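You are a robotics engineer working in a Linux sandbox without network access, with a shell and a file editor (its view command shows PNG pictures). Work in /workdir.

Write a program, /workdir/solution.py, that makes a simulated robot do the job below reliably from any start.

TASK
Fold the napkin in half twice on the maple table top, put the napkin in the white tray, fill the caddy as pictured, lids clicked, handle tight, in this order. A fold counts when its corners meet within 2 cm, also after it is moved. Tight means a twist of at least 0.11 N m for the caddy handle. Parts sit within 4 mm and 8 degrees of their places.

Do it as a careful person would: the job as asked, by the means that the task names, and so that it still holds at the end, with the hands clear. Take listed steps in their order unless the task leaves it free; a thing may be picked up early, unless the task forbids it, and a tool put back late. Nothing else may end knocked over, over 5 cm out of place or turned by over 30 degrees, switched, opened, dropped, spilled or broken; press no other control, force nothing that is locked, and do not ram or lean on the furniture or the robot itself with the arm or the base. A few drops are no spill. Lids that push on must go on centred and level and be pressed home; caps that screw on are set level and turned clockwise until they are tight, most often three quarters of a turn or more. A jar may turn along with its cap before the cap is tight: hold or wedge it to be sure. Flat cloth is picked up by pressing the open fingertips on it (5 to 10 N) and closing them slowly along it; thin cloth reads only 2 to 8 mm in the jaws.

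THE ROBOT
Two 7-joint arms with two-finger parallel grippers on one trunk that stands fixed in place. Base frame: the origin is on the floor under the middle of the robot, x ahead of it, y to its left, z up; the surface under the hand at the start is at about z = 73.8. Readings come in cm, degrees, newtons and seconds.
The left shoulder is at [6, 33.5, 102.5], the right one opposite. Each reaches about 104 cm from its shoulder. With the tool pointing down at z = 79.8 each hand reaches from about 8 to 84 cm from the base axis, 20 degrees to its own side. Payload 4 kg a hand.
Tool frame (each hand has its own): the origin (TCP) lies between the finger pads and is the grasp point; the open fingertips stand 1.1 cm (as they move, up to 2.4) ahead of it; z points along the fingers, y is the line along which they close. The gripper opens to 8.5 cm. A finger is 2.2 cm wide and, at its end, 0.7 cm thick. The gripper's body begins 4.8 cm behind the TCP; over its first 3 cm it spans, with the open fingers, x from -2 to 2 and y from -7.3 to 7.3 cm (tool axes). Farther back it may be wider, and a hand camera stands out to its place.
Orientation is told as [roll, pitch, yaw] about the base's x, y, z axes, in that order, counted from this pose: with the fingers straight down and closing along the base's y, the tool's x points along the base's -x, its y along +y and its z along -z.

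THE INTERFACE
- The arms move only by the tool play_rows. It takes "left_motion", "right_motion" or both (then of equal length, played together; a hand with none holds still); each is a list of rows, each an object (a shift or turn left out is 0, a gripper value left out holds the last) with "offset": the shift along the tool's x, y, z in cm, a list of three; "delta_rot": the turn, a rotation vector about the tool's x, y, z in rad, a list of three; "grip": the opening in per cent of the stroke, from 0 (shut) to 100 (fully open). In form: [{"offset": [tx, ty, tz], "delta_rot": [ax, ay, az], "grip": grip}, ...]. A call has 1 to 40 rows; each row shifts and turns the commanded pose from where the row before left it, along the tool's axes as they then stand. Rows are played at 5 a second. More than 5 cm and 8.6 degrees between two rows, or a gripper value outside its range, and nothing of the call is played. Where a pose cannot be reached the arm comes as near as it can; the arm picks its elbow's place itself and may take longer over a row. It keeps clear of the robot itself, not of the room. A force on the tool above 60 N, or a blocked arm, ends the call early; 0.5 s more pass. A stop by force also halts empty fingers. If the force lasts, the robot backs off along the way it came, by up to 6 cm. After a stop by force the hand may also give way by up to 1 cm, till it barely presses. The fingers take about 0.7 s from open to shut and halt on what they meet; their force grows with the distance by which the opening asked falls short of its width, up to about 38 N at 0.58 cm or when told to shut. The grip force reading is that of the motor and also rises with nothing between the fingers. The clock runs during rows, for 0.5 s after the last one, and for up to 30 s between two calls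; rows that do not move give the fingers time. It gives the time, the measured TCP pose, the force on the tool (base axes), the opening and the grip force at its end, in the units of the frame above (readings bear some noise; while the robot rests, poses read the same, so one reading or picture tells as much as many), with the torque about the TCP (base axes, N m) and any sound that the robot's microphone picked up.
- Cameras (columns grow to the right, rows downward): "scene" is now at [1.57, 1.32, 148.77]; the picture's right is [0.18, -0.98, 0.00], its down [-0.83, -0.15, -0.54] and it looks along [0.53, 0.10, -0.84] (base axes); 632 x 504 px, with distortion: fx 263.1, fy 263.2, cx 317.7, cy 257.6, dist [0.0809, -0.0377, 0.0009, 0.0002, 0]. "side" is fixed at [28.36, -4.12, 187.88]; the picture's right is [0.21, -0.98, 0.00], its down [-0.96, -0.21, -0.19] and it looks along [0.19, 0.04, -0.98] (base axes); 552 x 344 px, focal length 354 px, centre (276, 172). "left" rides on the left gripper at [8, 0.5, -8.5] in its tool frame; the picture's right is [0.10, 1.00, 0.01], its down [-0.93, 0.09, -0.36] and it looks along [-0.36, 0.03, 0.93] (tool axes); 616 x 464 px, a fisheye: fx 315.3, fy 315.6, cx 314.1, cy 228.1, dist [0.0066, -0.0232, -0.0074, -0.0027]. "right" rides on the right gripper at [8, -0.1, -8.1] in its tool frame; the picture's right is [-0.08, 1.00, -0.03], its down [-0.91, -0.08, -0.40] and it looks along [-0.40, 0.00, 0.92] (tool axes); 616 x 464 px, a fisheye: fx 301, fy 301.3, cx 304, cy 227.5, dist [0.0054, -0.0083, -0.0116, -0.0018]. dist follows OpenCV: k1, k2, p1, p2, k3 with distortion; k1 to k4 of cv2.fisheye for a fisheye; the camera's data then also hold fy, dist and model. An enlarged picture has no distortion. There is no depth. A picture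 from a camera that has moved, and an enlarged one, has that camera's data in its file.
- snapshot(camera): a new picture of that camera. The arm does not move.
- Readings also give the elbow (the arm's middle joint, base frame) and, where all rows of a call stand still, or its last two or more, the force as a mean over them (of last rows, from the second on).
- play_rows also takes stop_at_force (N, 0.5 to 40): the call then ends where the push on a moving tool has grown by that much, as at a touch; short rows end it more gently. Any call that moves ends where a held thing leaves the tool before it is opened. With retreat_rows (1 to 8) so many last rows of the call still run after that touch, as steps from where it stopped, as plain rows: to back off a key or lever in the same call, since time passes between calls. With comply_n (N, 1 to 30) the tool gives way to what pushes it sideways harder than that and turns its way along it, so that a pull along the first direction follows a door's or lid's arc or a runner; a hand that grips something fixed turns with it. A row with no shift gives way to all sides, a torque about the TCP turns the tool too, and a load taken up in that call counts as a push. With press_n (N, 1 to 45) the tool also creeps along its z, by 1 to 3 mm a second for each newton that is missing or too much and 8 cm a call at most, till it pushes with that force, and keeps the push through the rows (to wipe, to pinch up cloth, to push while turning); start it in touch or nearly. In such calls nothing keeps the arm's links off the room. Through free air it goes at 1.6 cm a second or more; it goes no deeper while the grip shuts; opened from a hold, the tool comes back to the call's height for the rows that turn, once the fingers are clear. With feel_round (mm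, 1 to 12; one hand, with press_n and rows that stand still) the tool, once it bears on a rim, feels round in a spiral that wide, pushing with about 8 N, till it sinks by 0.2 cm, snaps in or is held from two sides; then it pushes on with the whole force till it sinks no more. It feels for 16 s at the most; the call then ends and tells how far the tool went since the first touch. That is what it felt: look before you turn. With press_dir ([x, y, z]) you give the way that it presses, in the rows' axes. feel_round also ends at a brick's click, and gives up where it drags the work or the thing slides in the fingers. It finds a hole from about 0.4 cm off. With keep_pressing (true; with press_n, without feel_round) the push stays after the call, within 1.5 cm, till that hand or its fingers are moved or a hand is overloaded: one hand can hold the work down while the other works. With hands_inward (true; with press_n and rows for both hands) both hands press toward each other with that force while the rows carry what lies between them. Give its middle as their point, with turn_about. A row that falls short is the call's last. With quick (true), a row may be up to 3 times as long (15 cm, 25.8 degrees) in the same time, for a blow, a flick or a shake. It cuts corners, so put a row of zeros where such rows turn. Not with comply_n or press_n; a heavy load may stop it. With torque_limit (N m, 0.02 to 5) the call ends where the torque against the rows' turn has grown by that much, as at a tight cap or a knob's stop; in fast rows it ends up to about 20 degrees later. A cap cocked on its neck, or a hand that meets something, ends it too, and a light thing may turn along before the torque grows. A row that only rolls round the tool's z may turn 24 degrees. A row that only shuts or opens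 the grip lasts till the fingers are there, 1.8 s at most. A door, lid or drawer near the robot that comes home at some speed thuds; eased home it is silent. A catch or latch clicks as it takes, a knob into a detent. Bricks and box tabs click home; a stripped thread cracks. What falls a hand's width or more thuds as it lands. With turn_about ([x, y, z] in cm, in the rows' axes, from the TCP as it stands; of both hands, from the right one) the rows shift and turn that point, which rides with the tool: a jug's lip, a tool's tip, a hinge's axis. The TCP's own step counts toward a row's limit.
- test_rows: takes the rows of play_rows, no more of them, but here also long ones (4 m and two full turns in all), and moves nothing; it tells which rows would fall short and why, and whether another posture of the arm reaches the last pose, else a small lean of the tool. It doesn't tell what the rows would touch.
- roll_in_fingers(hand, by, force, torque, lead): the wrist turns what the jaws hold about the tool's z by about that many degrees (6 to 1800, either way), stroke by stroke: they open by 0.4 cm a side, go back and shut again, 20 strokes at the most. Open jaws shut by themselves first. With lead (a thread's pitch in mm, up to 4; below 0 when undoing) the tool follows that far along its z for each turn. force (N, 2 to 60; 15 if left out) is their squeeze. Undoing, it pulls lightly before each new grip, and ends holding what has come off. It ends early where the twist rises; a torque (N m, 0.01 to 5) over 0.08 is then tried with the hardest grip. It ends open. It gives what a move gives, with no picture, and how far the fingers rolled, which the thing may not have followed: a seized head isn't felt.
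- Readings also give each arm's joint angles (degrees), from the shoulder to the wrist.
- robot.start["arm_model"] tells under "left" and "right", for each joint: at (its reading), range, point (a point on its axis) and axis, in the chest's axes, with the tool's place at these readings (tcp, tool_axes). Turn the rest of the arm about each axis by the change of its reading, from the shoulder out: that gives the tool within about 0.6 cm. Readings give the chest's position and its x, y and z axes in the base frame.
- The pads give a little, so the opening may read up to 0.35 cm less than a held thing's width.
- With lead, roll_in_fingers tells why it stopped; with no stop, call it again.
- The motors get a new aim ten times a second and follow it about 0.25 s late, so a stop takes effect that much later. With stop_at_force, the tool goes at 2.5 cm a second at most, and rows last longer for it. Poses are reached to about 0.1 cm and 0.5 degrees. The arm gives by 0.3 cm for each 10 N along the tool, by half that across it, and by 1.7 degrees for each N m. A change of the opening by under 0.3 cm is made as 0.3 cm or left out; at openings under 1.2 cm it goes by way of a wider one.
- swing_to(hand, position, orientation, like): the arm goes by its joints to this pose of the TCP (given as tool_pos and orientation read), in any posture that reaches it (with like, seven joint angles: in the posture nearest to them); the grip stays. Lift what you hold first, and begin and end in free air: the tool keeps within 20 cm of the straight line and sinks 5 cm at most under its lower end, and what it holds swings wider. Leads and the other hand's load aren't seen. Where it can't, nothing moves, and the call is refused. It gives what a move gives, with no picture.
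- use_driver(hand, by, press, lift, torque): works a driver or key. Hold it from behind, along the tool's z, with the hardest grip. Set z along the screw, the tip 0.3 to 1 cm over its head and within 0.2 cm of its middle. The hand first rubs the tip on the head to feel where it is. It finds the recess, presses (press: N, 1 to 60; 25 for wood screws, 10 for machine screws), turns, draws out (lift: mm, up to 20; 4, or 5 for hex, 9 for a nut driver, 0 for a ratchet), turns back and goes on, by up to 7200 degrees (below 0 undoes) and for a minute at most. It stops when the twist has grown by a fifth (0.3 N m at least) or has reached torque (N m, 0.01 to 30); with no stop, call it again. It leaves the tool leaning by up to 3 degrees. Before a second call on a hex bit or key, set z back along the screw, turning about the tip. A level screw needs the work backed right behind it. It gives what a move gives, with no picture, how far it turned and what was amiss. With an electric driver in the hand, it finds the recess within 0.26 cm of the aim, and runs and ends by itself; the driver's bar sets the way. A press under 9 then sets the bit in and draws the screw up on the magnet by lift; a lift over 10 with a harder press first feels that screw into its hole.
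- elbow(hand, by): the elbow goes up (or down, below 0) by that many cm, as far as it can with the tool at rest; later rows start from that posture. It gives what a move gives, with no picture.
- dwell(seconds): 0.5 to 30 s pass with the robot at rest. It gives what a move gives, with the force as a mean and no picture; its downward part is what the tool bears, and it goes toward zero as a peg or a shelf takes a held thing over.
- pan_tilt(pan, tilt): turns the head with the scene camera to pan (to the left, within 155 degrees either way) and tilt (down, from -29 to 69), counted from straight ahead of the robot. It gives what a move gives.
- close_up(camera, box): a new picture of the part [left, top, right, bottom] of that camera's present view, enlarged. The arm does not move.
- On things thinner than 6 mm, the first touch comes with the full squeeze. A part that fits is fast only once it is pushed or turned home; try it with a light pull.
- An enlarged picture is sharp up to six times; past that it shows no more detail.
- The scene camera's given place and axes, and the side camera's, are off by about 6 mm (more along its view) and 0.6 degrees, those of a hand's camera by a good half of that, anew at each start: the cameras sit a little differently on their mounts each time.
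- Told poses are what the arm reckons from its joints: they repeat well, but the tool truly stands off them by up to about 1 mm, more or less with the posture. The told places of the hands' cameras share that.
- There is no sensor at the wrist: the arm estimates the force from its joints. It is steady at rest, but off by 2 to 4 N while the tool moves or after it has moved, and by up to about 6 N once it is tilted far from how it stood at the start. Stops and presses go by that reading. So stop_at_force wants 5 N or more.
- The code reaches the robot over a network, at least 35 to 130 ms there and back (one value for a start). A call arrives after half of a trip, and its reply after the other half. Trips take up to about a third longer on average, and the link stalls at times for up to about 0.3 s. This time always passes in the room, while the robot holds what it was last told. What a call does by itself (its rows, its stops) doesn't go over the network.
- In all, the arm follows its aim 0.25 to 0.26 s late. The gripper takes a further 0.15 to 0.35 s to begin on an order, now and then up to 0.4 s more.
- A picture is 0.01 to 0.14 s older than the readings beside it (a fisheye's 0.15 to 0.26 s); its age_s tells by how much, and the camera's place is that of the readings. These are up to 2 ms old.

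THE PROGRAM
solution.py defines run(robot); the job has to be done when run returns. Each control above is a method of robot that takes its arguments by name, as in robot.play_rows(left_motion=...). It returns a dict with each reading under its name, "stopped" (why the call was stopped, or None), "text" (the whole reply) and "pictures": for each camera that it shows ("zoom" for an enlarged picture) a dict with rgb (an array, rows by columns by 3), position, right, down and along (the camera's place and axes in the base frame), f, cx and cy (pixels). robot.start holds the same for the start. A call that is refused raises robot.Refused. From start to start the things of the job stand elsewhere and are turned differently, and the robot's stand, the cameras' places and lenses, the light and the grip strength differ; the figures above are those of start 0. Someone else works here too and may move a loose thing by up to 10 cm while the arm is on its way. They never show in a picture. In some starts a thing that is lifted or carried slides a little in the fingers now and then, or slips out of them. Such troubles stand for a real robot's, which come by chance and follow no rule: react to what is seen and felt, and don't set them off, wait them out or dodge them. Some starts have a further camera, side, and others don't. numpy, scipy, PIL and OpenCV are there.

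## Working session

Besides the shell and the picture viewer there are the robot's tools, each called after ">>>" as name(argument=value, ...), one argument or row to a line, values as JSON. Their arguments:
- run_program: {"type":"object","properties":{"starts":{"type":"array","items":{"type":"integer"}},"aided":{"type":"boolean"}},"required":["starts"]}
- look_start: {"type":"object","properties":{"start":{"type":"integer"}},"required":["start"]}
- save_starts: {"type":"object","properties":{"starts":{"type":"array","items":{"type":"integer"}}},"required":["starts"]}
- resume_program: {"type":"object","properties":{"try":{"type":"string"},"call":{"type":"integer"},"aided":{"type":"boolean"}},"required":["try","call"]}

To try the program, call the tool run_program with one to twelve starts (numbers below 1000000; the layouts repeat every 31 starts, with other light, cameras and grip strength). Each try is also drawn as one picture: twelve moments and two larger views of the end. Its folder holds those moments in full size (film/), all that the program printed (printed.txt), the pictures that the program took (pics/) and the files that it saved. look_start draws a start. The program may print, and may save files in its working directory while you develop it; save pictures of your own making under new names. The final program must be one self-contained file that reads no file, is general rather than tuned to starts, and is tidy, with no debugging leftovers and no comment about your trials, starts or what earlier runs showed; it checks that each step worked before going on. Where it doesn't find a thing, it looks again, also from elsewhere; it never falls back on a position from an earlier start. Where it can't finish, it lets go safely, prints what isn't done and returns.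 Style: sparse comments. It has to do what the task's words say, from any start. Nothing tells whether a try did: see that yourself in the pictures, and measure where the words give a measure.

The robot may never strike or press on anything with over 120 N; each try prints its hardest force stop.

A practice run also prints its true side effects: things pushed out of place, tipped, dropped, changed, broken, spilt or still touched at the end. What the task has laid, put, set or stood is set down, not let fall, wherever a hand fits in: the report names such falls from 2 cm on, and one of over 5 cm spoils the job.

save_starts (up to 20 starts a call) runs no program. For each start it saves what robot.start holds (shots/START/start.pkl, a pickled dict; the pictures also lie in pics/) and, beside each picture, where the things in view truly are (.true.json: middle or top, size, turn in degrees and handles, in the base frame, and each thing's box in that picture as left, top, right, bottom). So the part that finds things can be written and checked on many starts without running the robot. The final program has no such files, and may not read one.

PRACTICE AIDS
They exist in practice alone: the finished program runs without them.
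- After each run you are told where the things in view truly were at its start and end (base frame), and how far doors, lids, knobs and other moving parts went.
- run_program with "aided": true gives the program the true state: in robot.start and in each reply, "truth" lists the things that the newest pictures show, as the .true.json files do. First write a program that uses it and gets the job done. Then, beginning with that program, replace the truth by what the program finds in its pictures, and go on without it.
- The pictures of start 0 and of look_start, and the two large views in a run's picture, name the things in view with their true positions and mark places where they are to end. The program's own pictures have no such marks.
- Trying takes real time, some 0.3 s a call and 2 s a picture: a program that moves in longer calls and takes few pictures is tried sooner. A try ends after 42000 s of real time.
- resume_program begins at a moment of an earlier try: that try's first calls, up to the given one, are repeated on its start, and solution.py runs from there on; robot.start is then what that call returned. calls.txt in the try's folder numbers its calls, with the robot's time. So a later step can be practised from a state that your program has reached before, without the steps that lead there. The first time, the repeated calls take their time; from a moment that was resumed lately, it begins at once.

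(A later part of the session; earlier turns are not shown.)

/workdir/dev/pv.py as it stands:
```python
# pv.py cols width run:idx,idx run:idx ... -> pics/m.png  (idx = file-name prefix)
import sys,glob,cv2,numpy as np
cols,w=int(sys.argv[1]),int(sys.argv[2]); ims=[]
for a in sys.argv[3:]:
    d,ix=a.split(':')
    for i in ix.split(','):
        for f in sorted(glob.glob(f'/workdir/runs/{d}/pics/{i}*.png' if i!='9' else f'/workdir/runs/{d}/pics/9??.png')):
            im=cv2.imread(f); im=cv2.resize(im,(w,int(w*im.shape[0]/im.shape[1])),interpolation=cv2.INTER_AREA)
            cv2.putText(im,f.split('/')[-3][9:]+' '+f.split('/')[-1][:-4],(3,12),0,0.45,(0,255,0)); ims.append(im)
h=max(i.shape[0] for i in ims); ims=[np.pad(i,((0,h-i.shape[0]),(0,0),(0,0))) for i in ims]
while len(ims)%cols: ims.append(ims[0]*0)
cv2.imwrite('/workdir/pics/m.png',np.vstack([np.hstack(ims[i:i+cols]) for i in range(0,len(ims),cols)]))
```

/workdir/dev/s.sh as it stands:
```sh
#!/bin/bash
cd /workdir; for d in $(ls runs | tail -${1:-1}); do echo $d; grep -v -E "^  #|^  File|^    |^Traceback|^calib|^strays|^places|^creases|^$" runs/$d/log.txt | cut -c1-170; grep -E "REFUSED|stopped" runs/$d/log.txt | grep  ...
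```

>>> resume_program(
  try="083_start29",
  call=120,
  aided=true,
)

```text
start 29: the program ran to its end; ended at 307 s after 49 calls; force stops 0; side effects: none; picture: runs/098_start29/film.png
truly, at the start (base frame, cm): napkin middle [48.3, 6.0, 76.9], its own corners [[44.6, 18.7, 76.2], [42.5, 8.9, 74.8], [57.5, -2.0, 74.8], [43.6, 9.2, 79.1]], 21% lying open; maple table top top [60.6, 42.9, 74.8], turned -93.0 degrees; tray top [55.7, 34.8, 75.2], turned -122.0 degrees; sprinkle caddy middle [51.9, -22.0, 76.6], turned -96.0 degrees; pink sprinkle shaker middle [33.8, -16.0, 77.8], turned 10.0 degrees; blue sprinkle shaker middle [39.4, -23.1, 77.8], turned 50.0 degrees; yellow sprinkle shaker middle [27.3, 1.8, 77.8], turned -50.0 degrees; purple sprinkle shaker middle [41.0, -36.0, 77.8], turned -99.0 degrees; pink shaker lid middle [37.1, 4.9, 75.5], turned 48.0 degrees; blue shaker lid middle [55.6, -33.0, 75.5], turned -99.0 degrees; yellow shaker lid middle [34.6, -10.1, 75.5], turned -133.0 degrees; purple shaker lid middle [30.5, -22.2, 75.5], turned 132.0 degrees; caddy handle middle [29.9, -31.8, 76.2], turned 25.0 degrees; white tray middle [55.7, 34.8, 75.8], turned -122.0 degrees; caddy leaflet middle [75.0, -10.0, 88.0], turned -91.0 degrees
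truly, at the end (base frame, cm): napkin middle [31.1, 4.1, 74.9], its own corners [[23.9, 20.5, 74.8], [22.1, -10.5, 74.8], [23.2, -11.3, 74.8], [24.5, 20.0, 74.9]], 52% lying open; maple table top top [60.6, 42.9, 74.8], turned -93.0 degrees; tray top [55.7, 34.8, 75.2], turned -122.0 degrees; sprinkle caddy middle [51.9, -22.0, 76.6], turned -96.0 degrees; pink sprinkle shaker middle [48.1, -33.3, 77.8], turned -23.0 degrees; blue sprinkle shaker middle [39.4, -23.1, 77.8], turned 50.0 degrees; yellow sprinkle shaker middle [39.2, -30.0, 77.8], turned -53.0 degrees; purple sprinkle shaker middle [41.0, -36.0, 77.8], turned -99.0 degrees; pink shaker lid middle [61.9, -35.0, 75.5], turned -14.0 degrees; blue shaker lid middle [55.6, -33.0, 75.5], turned -99.0 degrees; yellow shaker lid middle [36.0, -34.8, 75.5], turned -176.0 degrees; purple shaker lid middle [30.5, -22.2, 75.5], turned 132.0 degrees; caddy handle middle [29.9, -31.8, 76.2], turned 25.0 degrees; white pack middle [36.7, 57.6, 75.8], turned -116.0 degrees; pink pack middle [40.0, 65.0, 75.8], turned -91.0 degrees; blue pack middle [53.1, 57.8, 75.8], turned -101.0 degrees
```

```bash
cd /workdir && dev/s.sh 1 && python3 dev/pv.py 3 500 $(ls runs | tail -1):k && echo ok
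```

```text
098_start29
slide left 2
NAP 10 call 136 0.89
pinched 12 [('left', [4.0, 58.0], 0.56), ('right', [5.2, 28.4], 0.52)]
stretched 29.5 -> 31.3 pull 1.3 6
  half -0.5,59.4,-3.2 -2.3,27.5,-1.3 22.8,27.1,3.1 22.2,60.0,3.5 g 0.2 0.2 call 153
  down -0.2,59.7,-4.6 -0.5,28.0,-4.6 -0.6,27.5,0.1 -1.2,59.8,-0.1 g 0.2 0.2 call 155
tips [[0.6, 59.2], [0.6, 27.9]] [-10, -10]
  opened 0.0,59.9,-4.6 -0.3,28.2,-4.7 -1.1,27.5,-2.8 -1.3,59.8,-2.9 g 4.0 3.96 call 158
NAP 11 call 161 0.41 0.0,59.9,-4.6 -0.1,28.2,-4.7 -1.1,27.6,-3.3 -1.1,59.5,-4.1 near [1.3 1.9 1.9 1.3] spread 32.3
slide left 3
NAP 12 call 168 0.52 -0.6,59.7,0.0 -1.0,28.6,0.0 0.1,27.9,0.0 -0.0,59.2,0.1 near [0.8 1.4 1.4 0.8] spread 31.8
 t306.4 
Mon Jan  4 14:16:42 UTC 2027
ok
```

View /workdir/pics/m.png

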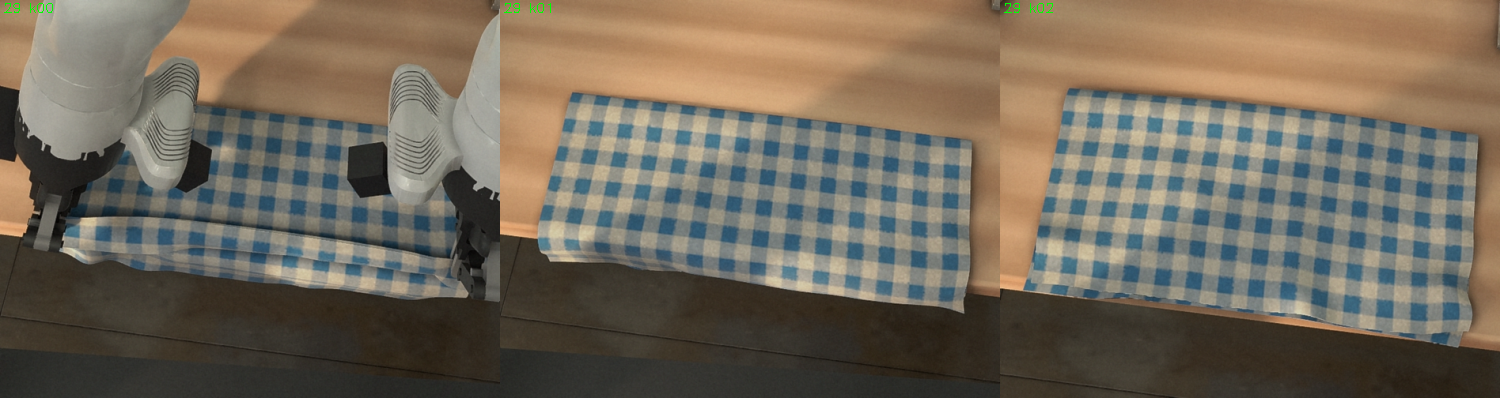

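```bash
cd /workdir && ls && wc -c src/*.py && cat dev/u2.py
```

```text
__pycache__
dev
pics
runs
shots
solution.py
src
src_v4
src_v5
src_v6
start0
  6387 src/a_geom.py
  9020 src/b_robot.py
  8065 src/c_sight.py
 13024 src/d_find.py
 19892 src/e_site.py
 14641 src/f_parts.py
  9117 src/g_caddy.py
  8134 src/h_cloth.py
 40336 src/i_napkin.py
  1039 src/j_main.py
129655 total
@guarded
def run(bot):
    params(run='083_start29',tag=5,D=23.8,tip=0.6,top=2.8,low=0.6,open=4.)
    site,F=resumed(bot,P['run'],P['tag']); tb=site.table; L,R=bot.arms; D=F.draper
    a,b=site.cloth.near_corners(); lane=F.lane()
    if tb.local(a.xy)[0]<0.5:
        m=(a.xy+b.xy)/2+21*tb.inward; D.slide(m,tb.yaw+90,[(m+3*tb.inward,0)]); site.park(); F.glance()
    F.take_hem()
    D.hang(lane,33,8); D.stretch(32); D.carry(dict(xy=tb.spot(-5,lane)))
    D.drag_in(lane,P['D'],4.5); corners(site,'half')
    go=lambda path,speed:D.carry(*[dict(xy=tb.spot(P['tip']+d,lane),height=h,pitch=-10) for d,h in path],speed=speed)
    go([(19,8.5),(14,10.7),(11,10.7),(8,9.3),(4.5,6.5),(0,P['top']),(0,P['low'])],1.5); corners(site,'down')
    log('tips',[tb.local(x.tip).round(1).tolist() for x in bot.arms],[round(yaw_and_lean(x.axes)[1]@tb.inward) for x in bot.arms])
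    keep(bot.zoom('scene',at(tb.spot(4,lane),tb.z),15))
    gaps=np.linspace(1,P['open'],4)
    bot.play({x:x.rows([(x.pos-at(tb.inward,0)*g/2,x.axes) for g in gaps],gaps) for x in bot.arms})
    corners(site,'opened'); D.held={}
    bot.move_both({x:(x.pos+8*UP,None) for x in bot.arms},speed=2); site.park()
    F.folds=1; F.glance(); keep(bot.zoom('scene',at(tb.spot(4,lane),tb.z),15))
    m=tb.spot(6,lane); D.slide(m,tb.yaw+90,[(m+5*tb.inward,0)]); site.park()
    F.glance(); keep(bot.zoom('scene',at(tb.spot(8,lane),tb.z),15))
```

```bash
cd /workdir && cat src/h_cloth.py
```

```text
NAPKIN, CHECK, HEM = 32., 1.165, 0.855

Corner = collections.namedtuple('Corner', 'xy yaw score plain')
Packet = collections.namedtuple('Packet', 'hem yaw length depth area')
Border = collections.namedtuple('Border', 'xy yaw plainness')


def standard(values):
    values = values - values.mean(-1, keepdims=True)
    return values / (np.linalg.norm(values, axis=-1, keepdims=True) + 1e-9)


class Cloth(Photo):
    """The checked napkin as a picture shows it."""

    def __init__(self, site, view, middle, half):
        self.table = table = site.table
        self.eye = view.eye
        self.view = view  # DEV
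        super().__init__(view, middle, half, site.level(0.2), 0.15)
        self.blue = -self.tint.real - self.tint.imag
        open_top = table.in_view(view, self.xy, table.z, 5) & ~self.covered(view, table.z, site.posts(['napkin', 'tray']))
        open_top &= self.rgb.max(2) > 25
        checks = open_top & (self.blue > 0.2) & (hue_gap(self.tint, 'blue') < 35)
        checks = self.reshaped(self.reshaped(checks, cv2.MORPH_OPEN, 0.15), cv2.MORPH_CLOSE, 1.1)
        near = ndimage.distance_transform_edt(~self.largest(checks)) * self.cell
        bare = ~self.covered(view, table.z, site.posts(['napkin'])) & ~site.in_tray(self.xy, 0.)
        bare &= (table.local(self.xy)[..., 0] > -0.3) | (self.rgb.max(2) > 0.75 * np.median(self.rgb.max(2)[near < 1]))
        pale = table.woodiness(self.tint) < 0.5
        self.mask = self.largest(self.reshaped(open_top & pale & (near <= 1.9 * bare), cv2.MORPH_OPEN, 0.3))
        self.spots = self.xy[self.mask]
        self.area = len(self.spots) * self.cell ** 2

    def reshaped(self, mask, operation, radius):
        return cv2.morphologyEx(mask.astype(np.uint8), operation, self.disc(radius)) > 0

    @staticmethod
    def largest(mask):
        labels, count = ndimage.label(mask)
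        return labels == 1 + np.argmax(np.bincount(labels.ravel(), minlength=2)[1:])

    def covered(self, view, z, posts):
        """The cells that these posts hide."""
        mask = np.zeros((self.n, self.n), np.uint8)
        for *xy, radius, top in posts:
            ends = self.to_cells([xy, view.eye[:2] + (xy - view.eye[:2]) * (view.eye[2] - z) / (view.eye[2] - z - top)])
            cv2.line(mask, *np.round(ends).astype(int).tolist(), 1, int(2 * radius / self.cell) + 2)
        return mask > 0

    def pick(self, raster, places):
        cells = (places - complex(*self.origin)) / self.cell + (0.5 + 0.5j)
        return raster[cells.imag.astype(int).clip(0, self.n - 1), cells.real.astype(int).clip(0, self.n - 1)]

    def corners(self):
        """The napkin's own corners that lie flat and free. Their edges run along yaw and yaw + 90 degrees."""
        steps = HEM + (np.arange(-2, 9) + 0.5) * CHECK / 3
        patch = np.add.outer(steps, 1j * steps).ravel()
        patch = patch[np.abs(patch) < 4.3]
        around = np.r_[steps - 0.5j, 1j * steps - 0.5]
        first, second = ((-1) ** ((part(patch) - HEM) // CHECK) for part in (np.real, np.imag))
        patterns = standard(np.array([first + second, first - second]))
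        share = self.mean(self.mask, 2.5)
        rim = self.reshaped(self.mask, cv2.MORPH_DILATE, 0.7) & (share > 0.14) & (share < 0.33)
        places, yaws = self.xy[rim] @ [1, 1j], np.arange(0, 360, 4)
        scores = np.zeros((self.n, self.n))
        kinds = np.zeros((self.n, self.n), int)
        trials = []
        for spin in np.exp(1j * np.radians(yaws)):
            inner, outer = (np.add.outer(places, offsets * spin) for offsets in (patch, around))
            shape = self.pick(self.mask, inner).mean(1) ** 2 * (1 - self.pick(self.mask, outer).mean(1))
            trials += list(np.abs(patterns @ standard(self.pick(self.blue, inner)).T) * shape)
        scores[rim], kinds[rim] = np.max(trials, 0), np.argmax(trials, 0)
        return [Corner(xy, yaws[kinds[cell] // 2], score, kinds[cell] % 2 == 0)
                for xy, cell, score in self.peaks(scores, 0.7, 4, 3.) if self.table.local(xy)[0] > -2.5]

    def near_corners(self):
        """The two corners of a whole hem that lies stretched out nearest to the robot, or none."""
        pairs = [(a, b) for a, b in itertools.permutations(self.corners, 2)
                 if a.plain != b.plain and 22 < norm(a.xy - b.xy) < NAPKIN + 1.5
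                 and abs(wrap(heading(b.xy - a.xy) - a.yaw)) < 30 and abs(wrap(heading(a.xy - b.xy) - b.yaw - 90)) < 30]
        return min(pairs, key=lambda pair: self.table.local(pair[0].xy + pair[1].xy)[0], default=())

    def footprint(self):
        """The spots that are cloth even if the heap stands up and hides the table behind it."""
        sight = self.spots - self.eye[:2]
        return self.spots[self.read(self.mask, self.spots + 2.2 * sight / (self.eye[2] - self.table.z)) > 0.5]

    def border(self):
        """Points a centimetre apart, anticlockwise round the cloth, and how plainly each lies on a flat, straight hem."""
        line = max(cv2.findContours(self.mask.astype(np.uint8), cv2.RETR_EXTERNAL, cv2.CHAIN_APPROX_NONE)[0], key=len)
        line = ndimage.gaussian_filter1d(self.to_xy(line[::-1, 0]), 2, axis=0, mode='wrap') @ [1, 1j]
        walked = np.cumsum(np.abs(line - np.roll(line, 1)))
        line = np.interp(np.arange(1, walked[-1]), walked, line)
        chords = np.roll(line, -3) - np.roll(line, 3)
        window = np.add.outer(np.arange(-7.5, 8), 1j * np.arange(1, 9)).ravel() * CHECK / 4
        blue = standard(self.pick(self.blue, line[:, None] + np.outer(chords / np.abs(chords), window)))
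        waves = [np.abs(blue @ np.exp(1j * np.pi * part(window) / CHECK)) for part in (np.real, np.imag)]
        plainness = 2 * np.min(waves, 0) / np.sqrt(len(window)) * np.interp(np.abs(chords), [5.5, 5.85], [0, 1])
        return Border(np.c_[line.real, line.imag], np.degrees(np.angle(chords)), plainness)

    def locate(self, corner, goal):
        """Count checks from a corner to a point of the cloth: its place, and how clear the checks were on the way."""
        axes = way(corner.yaw + np.array([0, 90])).T
        steps = np.linspace(-2, 2, 17) * CHECK
        window = np.stack(np.meshgrid(steps, steps), -1).reshape(-1, 2)
        weights = np.outer(np.hanning(17), np.hanning(17)).ravel() / 64
        place = corner.xy + goal @ axes
        for _ in range(4):
            spots = np.linspace(corner.xy + 2.5 * axes.sum(0), place, 40)[:, None] + window
            blue = self.read(self.blue, spots)
            blue -= (blue @ weights)[:, None]
            blue /= np.sqrt(blue ** 2 @ weights + 1e-6)[:, None]
            carrier = 1j * np.exp(-1j * np.pi * ((spots - corner.xy) @ axes.T - HEM) / CHECK)
            waves = np.einsum('nm,nmk->nk', blue * weights, carrier)
            slip = np.unwrap(np.angle(waves * np.sign(waves[0].real)), axis=0)[-1] * CHECK / np.pi
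            place = corner.xy + (goal - slip) @ axes
        return place, np.abs(waves).min() / 0.45

    def packet(self, facing):
        """The folded cloth as a rectangle that faces about this way. The hem is its near side, from left to right."""
        yaw = facing + wrap(cv2.minAreaRect(self.spots.astype(np.float32))[2] - facing, 90)
        ahead, aside = (self.spots @ way(yaw + np.array([0, 90]))).T
        hem = []
        for side in (1, -1):
            near = ahead[side * aside > (side * aside).max() - 4].min()
            hem.append(spun((near, side * (side * aside[ahead < near + 4]).max()), yaw))
        depths = [np.ptp(ahead[np.abs(aside - middle) < 1]) for middle in np.percentile(aside, [15, 30, 50, 70, 85])]
        return Packet(np.array(hem), heading(hem[0] - hem[1]) - 90, norm(hem[0] - hem[1]), np.median(depths), self.area)

    def posts(self):
        """The heap as upright cylinders, highest in its middle."""
        depth = (ndimage.distance_transform_edt(self.mask) * self.cell)[::8, ::8]
        keep = (depth > 0.5) & ((depth < 2) | (np.indices(depth.shape) % 2 == 0).all(0))
        return [(*xy, min(d, 2.), min(1 + d, 4.5)) for xy, d in zip(self.xy[::8, ::8][keep], depth[keep])]
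```

```bash
cd /workdir && head -c 24000 src/i_napkin.py
```

```text
TRAIL = 13.
SKEW, OVERHANG, BITE, SCOOP_GAP, STRIP_WIDTH = 9., 2.9, 2.3, 6., 15.7
ARCH = [(0.02, 4), (0.08, 7.3), (0.17, 10), (0.29, 11.8), (0.42, 12.5), (0.55, 12), (0.68, 9), (0.8, 5.8), (0.91, 3), (1, 1.4)]

Pinch = collections.namedtuple('Pinch', 'xy closing gap force anchored')
Hold = collections.namedtuple('Hold', 'worth pinch inward')
Takeup = collections.namedtuple('Takeup', 'cost pinches stances')
Station = collections.namedtuple('Station', 'xy height yaw span pitch tilt')


class Missed(Trouble):
    """A pinch came up empty."""


class Slipped(Trouble):
    """A hand lost the cloth."""


def crowding(arms, options, gaps, apart=15):
    """A cost for each pairing of the two arms' stances, for hands or forearms that come too near each other."""
    hands, forearms = [], []
    for arm, stances, gap in zip(arms, options, gaps):
        hands.append(np.array([pos + hand_balls(gap)[:, :3] @ R.T for _, pos, R in stances]))
        forearms.append(np.array([np.linspace(arm.shoulder, pos - WRIST * R[:, 2], 16) for _, pos, R in stances]))
    hands, forearms = (np.linalg.norm(a[:, None, :, None] - b[None, :, None], axis=-1) for a, b in (hands, forearms))
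    radii = hand_balls(0)[:, 3]
    return 30 * np.maximum(0, 3 - (hands - radii - radii[:, None]).min((2, 3))) + 12 * np.maximum(0, apart - forearms.min((2, 3)))


def holds_cloth(arm):
    return 0.08 <= arm.gap < 2.5


def closing_rows(arm, pinch):
    """Rows that close the fingers slowly; an anchored pinch leaves the finger on its closing side in place."""
    count = max(1, int(arm.gap / 0.5))
    step = arm.axes.T @ at(way(pinch.closing), 0) * pinch.anchored * arm.gap / 2 / count
    gaps = np.linspace(min(arm.gap, STROKE), 0, count + 1)[1:]
    rows = [{'grip': 100 * gap / STROKE, 'offset': (step * bool(i) + [0.01 * (-1) ** i, 0, 0]).tolist()}
            for i, gap in enumerate([*gaps, 0.])]
    return [{}, *rows, {'grip': 0}]


def extend(tracks, goals, speed):
    """Add equally many poses to each arm's track, up to its goal."""
    count = max(len(arm.path(*goal, tracks[arm][-1], speed)) for arm, goal in goals.items())
    for arm, goal in goals.items():
        tracks[arm] += arm.path(*goal, tracks[arm][-1], rows=count)


class Draper:
    """Pinches the cloth with one hand or both, carries it and lays it down.

    A station gives the point between the hands, the way they face, their distance, their forward lean
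    and how much higher the left one is.
    """

    def __init__(self, site):
        self.site, self.bot = site, site.bot
        self.held, self.steady = {}, []
        self.station = None

    def pinch_stances(self, arm, pinch, spin, goal):
        site = self.site
        yaws, leans = tilted([pinch.closing + 90, pinch.closing - 90], range(-50, 51, 5))
        points = at(pinch.xy, site.table.z) + np.outer(1.1 * np.abs(tool(yaws, leans)[:, 2, 0]), UP)
        stances = []
        for cost, pos, R in site.stances(arm, points, tip_reach(pinch.gap), yaws, leans, pinch.gap, ['napkin']):
            roll = arm.roll_of(pos, R) + spin - wrap(arm.bearing(goal, turn(UP, spin) @ R) - arm.bearing(pos, R))
            stances.append(Stance(cost + 3 * max(0, abs(roll) - 135) + 2 * max(0, norm(goal - arm.shoulder[:2]) - 55), pos, R))
        return stances

    def plan(self, pinches, goal, spin=0.):
        """The best stances for these hands' pinches. Two hands are to end side by side at the goal, one turned by spin."""
        arms = self.bot.arms
        if all(arm in pinches or arm in self.held for arm in arms):
            left, right = (pinches[arm].xy if arm in pinches else arm.tip[:2] for arm in arms)
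            spin = wrap(self.site.table.yaw + 90 - heading(left - right))
        options = [self.pinch_stances(arm, pinches[arm], spin, goal) if arm in pinches else [Stance(0, arm.pos, arm.axes)]
                   for arm in arms]
        costs = np.add.outer(*([stance.cost for stance in stances] for stances in options))
        costs += crowding(arms, options, [pinches.get(arm, arm).gap for arm in arms])
        best = np.unravel_index(costs.argmin(), costs.shape)
        return Takeup(costs.min() + 2 * max(0, abs(spin) - 95) * (len(pinches) + len(self.held) - 1), pinches,
                      {arm: stances[i] for arm, stances, i in zip(arms, options, best) if arm in pinches})

    def pleat(self, plan):
        """Press the fingertips on the cloth and close them slowly."""
        site = self.site
        for arm, (_, pos, R) in plan.stances.items():
            aside = 3 * arm.side * site.table.leftward * (len(plan.stances) - 1)
            site.travel(arm, arm.within_reach(pos + at(aside, 9), R), R, plan.pinches[arm].gap)
        for height in (6, 0.5):
            self.bot.move_both({arm: (pos + height * UP, R) for arm, (_, pos, R) in plan.stances.items()}, speed=1.5)
        force = max(pinch.force for pinch in plan.pinches.values())
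        for _ in range(5):
            if not self.bot.play({arm: closing_rows(arm, pinch) for arm, pinch in plan.pinches.items()}, press_n=force):
                break

    def pinch(self, plan, facing=None):
        self.pleat(plan)
        self.hold(plan, facing)

    def hold(self, plan, facing=None):
        log('pinched', round(plan.cost), [(arm.name, self.site.table.local(p.xy).round(1).tolist(), arm.gap) for arm, p in plan.pinches.items()])  # DEV
        if not all(holds_cloth(arm) for arm in plan.stances):
            self.let_go(plan.stances)
            raise Missed('the fingers did not catch the napkin')
        self.steady = list(self.held)
        self.take_station([*self.held, *plan.stances], facing)
        self.held.update({arm: turn(UP, -self.station.yaw) @ arm.axes for arm in plan.stances})

    def take_station(self, arms, facing):
        tips = np.array([arm.tip for arm in self.bot.arms if arm in arms]) - self.site.table.z * UP
        middle, across = tips.mean(0), tips[0] - tips[-1]
        yaw = heading(across) - 90 if len(tips) == 2 else facing
        self.station = Station(middle[:2], middle[2], yaw, norm(across[:2]), 0., across[2])

    def check_hold(self):
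        empty = [arm for arm in self.held if not holds_cloth(arm)]
        if empty:
            log('slipped', [arm.name for arm in empty])  # DEV
            self.let_go(empty)
            raise Slipped('the napkin slipped out of the fingers')

    def pose(self, arm, station):
        site = self.site
        xy = station.xy + arm.side * station.span / 2 * way(station.yaw + 90)
        posts = site.posts(['napkin'])
        below = posts[np.linalg.norm(posts[:, :2] - xy, axis=1) < posts[:, 2] + 1.8, 3]
        height = max([station.height + arm.side * station.tilt / 2, *below + 1.2])
        pitches = np.arange(-60, 62, 2)
        yaw = site.table.yaw if arm in self.steady else station.yaw
        poses = [yaw_and_lean(turn(UP, yaw) @ turn([0, -1, 0], pitch) @ self.held[arm]) for pitch in pitches]
        stances = site.stances(arm, at(xy, site.level(height)), tip_reach(0), *map(np.array, zip(*poses)), 0, ['napkin'])
        return stances[np.argmin([s.cost for s in stances] + 1.5 * np.abs(pitches - station.pitch))][1:]

    def carry(self, *changes, speed=2.5):
        """Pass through stations, each given by what differs from the one before."""
        poses = {arm: [(arm.pos, arm.axes)] for arm in self.held}
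        for change in changes:
            start, end = self.station, self.station._replace(**change)
            end = end._replace(yaw=start.yaw + wrap(end.yaw - start.yaw))
            legs = int(abs(end.yaw - start.yaw) / 15) + 1
            for share in np.arange(1, legs + 1) / legs:
                self.station = Station(*(a + share * (b - a) for a, b in zip(start, end)))
                extend(poses, {arm: self.pose(arm, self.station) for arm in self.held}, speed)
        self.follow(poses)

    def follow(self, tracks):
        """Cloth that settles in the fingers can stop a move; it then goes on from where it is."""
        for _ in range(4):
            stopped = self.bot.play({arm: arm.rows(track[1:]) for arm, track in tracks.items()})
            self.check_hold()
            if not stopped or 'blocked' in stopped:
                break
            done = np.argmin(sum(np.array([norm(pos - arm.pos) for pos, _ in track]) for arm, track in tracks.items()))
            rest, tracks = tracks, {arm: [(arm.pos, arm.axes)] for arm in tracks}
            extend(tracks, {arm: track[done] for arm, track in rest.items()}, 2)
            tracks = {arm: track + rest[arm][done + 1:] for arm, track in tracks.items()}
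        log('carried', [(arm.name, round(norm(arm.pos - t[-1][0]), 1), round(angle_between(arm.axes, t[-1][1]))) for arm, t in tracks.items()]) if any(norm(arm.pos - t[-1][0]) > 1.5 for arm, t in tracks.items()) else 0  # DEV
        if any(norm(arm.pos - track[-1][0]) > 5 for arm, track in tracks.items()):
            self.take_station(self.held, self.station.yaw)
            raise Trouble('the arms cannot carry the napkin that way')

    def stretch(self, most):
        """Draw the left hand away until the resting right hand feels the cloth pull."""
        left, right = self.bot.arms
        apart, rest = unit(left.tip - right.tip), right.force
        for _ in range(10):
            pull, left_over = (right.force - rest) @ apart, most - norm(left.tip - right.tip)
            if pull > 0.6 or left_over < 0.2:
                break
            if left_over > 3:
                left.shift(apart * left_over, speed=0.3, stop_at_force=5)
            else:
                left.shift(apart * 0.3)
        log('stretched %.1f -> %.1f pull %.1f' % (self.station.span, norm(left.tip - right.tip), pull), _)  # DEV
        if pull > 2:
            left.shift(apart * (1 - pull) / 12)
        self.station = self.station._replace(xy=(left.tip + right.tip)[:2] / 2, span=norm((left.tip - right.tip)[:2]))

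    def hang(self, side, length, depth=-5):
        """Lift the cloth and let it hang down before the table's front edge."""
        table, start = self.site.table, self.station
        low = max(start.height, 4 + abs(start.tilt) / 2)
        swung = bool(self.steady) * 0.6 * wrap(table.yaw - start.yaw)
        self.carry(dict(height=low, span=max(0, start.span - 0.3)), speed=1)
        span = max(self.station.span, min(24, np.hypot(start.span, start.tilt) - 1))
        self.carry(dict(height=max(low, length / 2), yaw=start.yaw + swung, tilt=0.7 * start.tilt),
                   dict(height=length, yaw=table.yaw, xy=table.spot(12, side), tilt=0, span=span),
                   dict(height=length + 1, xy=table.spot(depth, side)))

    def drag_in(self, side, depth, height, skew=0.):
        """Draw the hanging cloth over the table's edge, which keeps its end from folding under."""
        table = self.site.table
        self.carry(dict(xy=table.spot(-5, side), height=5))
        self.carry(dict(xy=table.spot(0, side), height=4.5, pitch=-10),
                   dict(xy=table.spot(6, side + 0.03 * skew), height=height + 1, pitch=-25, yaw=table.yaw + skew / 2),
                   dict(xy=table.spot(depth, side + 0.14 * skew), height=height, pitch=-30, yaw=table.yaw + skew),
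                   speed=1.5)

    def let_go(self, arms, ahead=0.):
        arms = list(arms)
        self.held = {arm: axes for arm, axes in self.held.items() if arm not in arms}
        self.bot.play({arm: [{'grip': min(100, 35 + 12 * arm.gap)}, {}] for arm in arms})
        for step, speed in ((at(ahead * way(self.station.yaw if ahead else 0), 2), 1), (8 * UP, 2.5)):
            self.bot.move_both({arm: (arm.within_reach(arm.pos + step, arm.axes), None) for arm in arms}, speed=speed)
        self.site.park(*arms)
        if self.held:
            self.take_station(self.held, self.station.yaw)

    def lay_down(self, ahead=2.5):
        self.carry(dict(height=1.5), speed=1.5)
        self.let_go(self.held, ahead)

    def slide(self, middle, spread, stops):
        """Press the open fingertips on the folded cloth and slide it through these places and turns."""
        site, options = self.site, []
        yaws, leans = tilted([spread + 90, spread - 90], range(-30, 31, 5))
        for arm in self.bot.arms:
            legs = [site.stances(arm, at(xy, site.level(0.9)), tip_reach(SCOOP_GAP), yaws + spin,
                                 leans @ turn(UP, -spin)[:2, :2], SCOOP_GAP, ['napkin']) for xy, spin in [(middle, 0), *stops]]
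            for stances in zip(*legs):
                rolls = [arm.roll_of(pos, R) for _, pos, R in stances]
                options.append((sum(stance.cost for stance in stances) + 300 * (np.abs(np.diff(rolls)).max() > 180), arm, stances))
        cost, arm, ((_, pos, R), *stances) = min(options, key=lambda option: option[0])
        log('slide', arm.name, round(cost))  # DEV
        site.travel(arm, arm.within_reach(pos + 5 * UP, R), R, SCOOP_GAP)
        arm.move(pos, R, speed=1)
        tracks = {arm: [(pos, R)]}
        for stance in stances:
            extend(tracks, {arm: stance[1:]}, 0.8)
        arm.play([{}] * 7 + arm.rows(tracks[arm]) + [{}] * 2, press_n=5)
        arm.move(arm.within_reach(arm.pos + 6 * UP, arm.axes), speed=1.5)


class Overhang:
    """Corners of the folded napkin that hang over the table's edge, where a hand can take them all by their faces.

    Places on the cloth are told from these corners: along the hem that runs by the table's edge, and across it.
    """

    def __init__(self, draper, arm, corner, facing):
        self.draper, self.site, self.bot = draper, draper.site, draper.bot
        self.arm, self.corner, self.yaw = arm, corner, facing - 90 * arm.side
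        self.frame = np.array([way(self.yaw), way(facing)])

    def stance(self):
        """The pose that has the lower finger beneath the corners."""
        arm, table = self.arm, self.site.table
        start = self.corner + BITE * self.frame[0]
        spot = start - self.frame[1] * (table.local(start)[0] + 1.8) / (self.frame[1] @ table.inward)
        splay, lean, roll = np.array(list(itertools.product(range(0, 21, 5), range(55, 81, 5), range(0, 31, 10)))).T
        headings = self.yaw + arm.side * splay
        yaws, leans = headings - arm.side * (90 + roll), (way(headings) * lean).T
        points = at(spot, table.z - 3.1) + arm.side * SCOOP_GAP / 2 * tool(yaws, leans)[..., 1]
        stances = self.site.stances(arm, points, tip_reach(SCOOP_GAP), yaws, leans, SCOOP_GAP, ['napkin'])
        return min((stance._replace(cost=stance.cost + 0.3 * turned) for stance, turned in zip(stances, splay + roll)),
                   key=lambda stance: stance.cost)

    def cramp(self, length):
        """A cost for things that stand where cloth of this length would lie."""
        spots = self.corner + list(itertools.product(np.linspace(0, length, 17), range(0, 17, 2))) @ self.frame
        return 25 * max(0, 2.5 - self.site.room_at(spots, ['napkin']).min())

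    def take(self):
        arm, site = self.arm, self.site
        _, pos, R = self.stance()
        before = pos - at(6 * unit(R[:2, 2]), 0)
        poses = site.route(arm, before, R, SCOOP_GAP)
        arm.play(arm.rows(poses[:len(poses) // 2 + 1], SCOOP_GAP))
        arm.raise_elbow()
        site.travel(arm, before, R, SCOOP_GAP)
        arm.move(pos, R, speed=1, stop_at_force=10)
        arm.move(pos + at(-0.3 * site.table.inward, 3.3), R, speed=0.7)
        gaps = np.linspace(SCOOP_GAP, 0, 9)
        poses = [(arm.pos - R @ [0, arm.side * (SCOOP_GAP - gap) / 2, tip_reach(gap) - tip_reach(SCOOP_GAP)], R) for gap in gaps]
        arm.play(arm.rows(poses, [*gaps[1:], 0]) + [{'grip': 0}])
        if not holds_cloth(arm):
            self.release([arm])
            raise Missed('the fingers did not catch the overhanging corners')

    def release(self, arms):
        """Draw the fingers off the cloth's end, which then falls forward."""
        self.draper.held = {}
        self.bot.play({arm: [{'grip': min(100, 15 + 12 * arm.gap)}] for arm in arms})
        tracks = {arm: arm.path(arm.within_reach(arm.pos - 4 * arm.axes[:, 2], arm.axes), rows=6) for arm in arms}
        self.bot.play({arm: arm.rows(track, np.linspace(2, 4.5, 6)) for arm, track in tracks.items()})
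        self.bot.move_both({arm: (arm.within_reach(arm.pos + 6 * UP, arm.axes), None) for arm in arms})


class Turner(Overhang):
    """Turns the overhanging end of the once folded napkin over onto the other end."""

    def cost(self):
        ends = {self.arm: (NAPKIN - 3, 1), self.arm.other: (NAPKIN - 4, STRIP_WIDTH)}
        far = sum(max(0, norm(self.corner + end @ self.frame - arm.shoulder[:2]) - 66) for arm, end in ends.items())
        return self.stance().cost + self.crease_hold().cost + self.cramp(NAPKIN) + 2 * far

    def crease_hold(self):
        pinch = Pinch(self.corner + (1.75, STRIP_WIDTH - 0.8) @ self.frame, self.yaw, 4.7, 10, True)
        return self.draper.plan({self.arm.other: pinch}, pinch.xy + 26 * self.frame[0])

    def carry(self, goals):
        """Move both hands' fingertips over an arch to their goals, leaning back more and more."""
        site, arms = self.site, self.bot.arms
        tracks = {arm: [(arm.pos, arm.axes)] for arm in arms}
        tweaks = np.array(list(itertools.product(range(-15, 16, 5), repeat=2)))
        for share, height in ARCH:
            options, costs = [], []
            for arm in arms:
                yaw, lean = yaw_and_lean(arm.axes)
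                tip = at(arm.tip[:2] + share * (goals[arm] - arm.tip[:2]), site.level(height))
                yaws = np.full(len(tweaks), yaw + min(1, 2 * share) * wrap(self.yaw + 90 - yaw, 180))
                lean = lean + share * ((-25, 15 * (arm is self.arm)) @ self.frame - lean)
                leans = yaw_and_lean(tracks[arm][-1][1])[1] + tweaks
                options.append(site.stances(arm, tip, tip_reach(0), yaws, leans, 3 * share, ['napkin'], lean))
                costs.append([stance.cost for stance in options[-1]])
            costs = np.add.outer(*costs) + crowding(arms, options, (0, 0), 0)
            best = np.unravel_index(costs.argmin(), costs.shape)
            extend(tracks, {arm: stances[i][1:] for arm, stances, i in zip(arms, options, best)}, 1.8)
        log('arc', round(costs.min()), [(self.frame @ yaw_and_lean(t[-1][1])[1]).round().tolist() for t in tracks.values()])  # DEV
        self.draper.follow(tracks)

    def drawn(self, target):
        """Where the far corner has got to while this end was taken up."""
        before = (self.site.cloth.spots @ self.frame[0]).max()
        self.site.look_at_cloth(self.corner + (NAPKIN / 2, 8) @ self.frame)
        pull = before - (self.site.cloth.spots @ self.frame[0]).max()
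        log('pull %.1f' % pull); snapshot(self.site)  # DEV
        return target - self.frame[0] * (pull if -1 < pull < 2.5 else 0.8)

    def turn_over(self, target):
        arm, other = self.arm, self.arm.other
        self.take()
        bites = {arm: (-3.2, (arm.tip[:2] - self.corner) @ self.frame[1] + 0.4), other: (-3.5, STRIP_WIDTH - 0.8)}
        arm.shift(at(0.8 * self.frame[1], 0.8))
        try:
            self.draper.pleat(self.crease_hold())
            target = self.drawn(target)
            self.draper.held = dict.fromkeys(self.bot.arms, TOOL_DOWN)
            self.draper.check_hold()
            self.carry({hand: target + bite @ self.frame for hand, bite in bites.items()})
            corners(self.site, 'over')  # DEV
        finally:
            self.release([hand for hand in self.bot.arms if hand.gap < 2.5])


class Tower(Overhang):
    """Tows the twice folded napkin by its four corners over the rim into the tray."""

    def cost(self):
        return self.stance().cost + self.cramp(NAPKIN / 2)

    def landing(self, end, facing):
        """The cost of ending there with the napkin facing that way, and the best way for the hand to face."""
        (yaw, lean), options = yaw_and_lean(self.arm.axes), []
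        for turned in range(0, 91, 15):
            spin = facing + turned + 131 - heading(lean)
            leans = np.outer(np.arange(-30, 46, 5), way(heading(lean) + spin))
            stance = self.site.stance(self.arm, at(end, self.site.level(1.8)), tip_reach(0), np.full(len(leans), yaw + spin),
                                      leans, 3., ['napkin'], leans[-1])
            options.append((stance.cost + 0.3 * abs(turned - 20), turned))
        return min(options)

    def track(self):
        """The stations that leave the trailing napkin square in the tray."""
        site, tray, tracks = self.site, self.site.tray, []
        start, facing, lead = self.arm.tip[:2], self.yaw - 131, 8.
        for way_in in tray.yaw + np.arange(49, 360, 90):
            end = tray.xy + lead * way(way_in)
            cost, turned = self.landing(end, way_in)
            for aside, run_up in itertools.product(range(-40, 41, 10), (4, 8, 14, 20)):
                via, tail = tray.xy - run_up * way(way_in + aside), start - TRAIL * way(facing)
                spots, yaws = np.vstack([np.linspace(start, via, 12)[1:], np.linspace(via, end, 12)[1:]]), []
                for xy in spots:
                    tail = xy - TRAIL * unit(xy - tail)
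                    yaws.append(facing + wrap(heading(xy - tail) - facing))
                middles = spots - lead * way(yaws).T
                room = min(site.room_at(middles, ['napkin', 'tray']).min(), site.table.local(middles)[:, 0].min() + 5)
                turns = wrap(np.diff([facing, heading(via - start), heading(end - via)]))
                flaws = (3 * abs(wrap(yaws[-1] - way_in)) + np.sum(turns ** 2) / 300 + 3 * max(0, abs(turns[0]) - 95)
                         + 8 * max(0, 12 - room) + 2 * max(0, norm(via - self.arm.shoulder[:2]) - 72))
                tracks.append((cost + flaws, spots, yaws + np.linspace(0, turned, len(yaws)) - facing))
        cost, spots, spins = min(tracks, key=lambda track: track[0])
        log('track', round(cost), site.table.local(spots[[0, 10, -1]]).round().tolist(), spins[[10, -1]].round())  # DEV
        return [dict(xy=xy, yaw=self.draper.station.yaw + spin, height=5, pitch=-45) for xy, spin in zip(spots, spins)]

    def tow(self):
        arm, draper = self.arm, self.draper
        self.take()
        corners(self.site, 'taken')  # DEV
        yaw, lean = yaw_and_lean(arm.axes)
        draper.take_station([arm], heading(-lean))
        draper.station = draper.station._replace(pitch=-norm(lean))
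        draper.held, draper.steady = {arm: tool(yaw - draper.station.yaw)}, []
        try:
            track = self.track()
            draper.carry(dict(xy=draper.station.xy + self.frame[1] - self.frame[0], height=3), speed=1)
            draper.carry(*track[:-3], speed=1.5)
            draper.carry(track[-1] | dict(height=1.8), speed=1)
        finally:
            self.release([arm])


class Folder:
    """Spreads the napkin, folds it twice and lays it in the tray."""

    def __init__(self, picker):
        self.picker, self.site, self.draper = picker, picker.site, Draper(picker.site)
        self.hidden = self.site.cloth.spots[::40]
        self.misses, self.at_corner = [], dict.fromkeys(self.site.bot.arms, False)
        self.folds, self.place, self.corners_toward = 0, None, 0.

    def lane(self):
        """How far from the table's end the spread napkin best fits between the caddy and the tray."""
        site, table = self.site, self.site.table
        posts = site.posts(['napkin', *site.parts])
        depth, side = table.local(posts).T
        middles = np.arange(table.local(site.caddy.xy)[1], table.local(site.tray.xy)[1], 0.5)
        overlap = np.maximum(0, NAPKIN / 2 + 2.5 + posts[:, 2] - np.abs(side - middles[:, None]))
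        weights = np.interp(depth, [8, 11, 18.5, 22, 32, 38], [2, 7, 7, 1, 0.6, 0])
        return middles[np.argmin((overlap * weights).max(1) - 0.001 * middles)]

    def strays(self):
        """The parts that lie in the napkin's way."""
        table, limit = self.site.table, self.lane() - NAPKIN / 2
```

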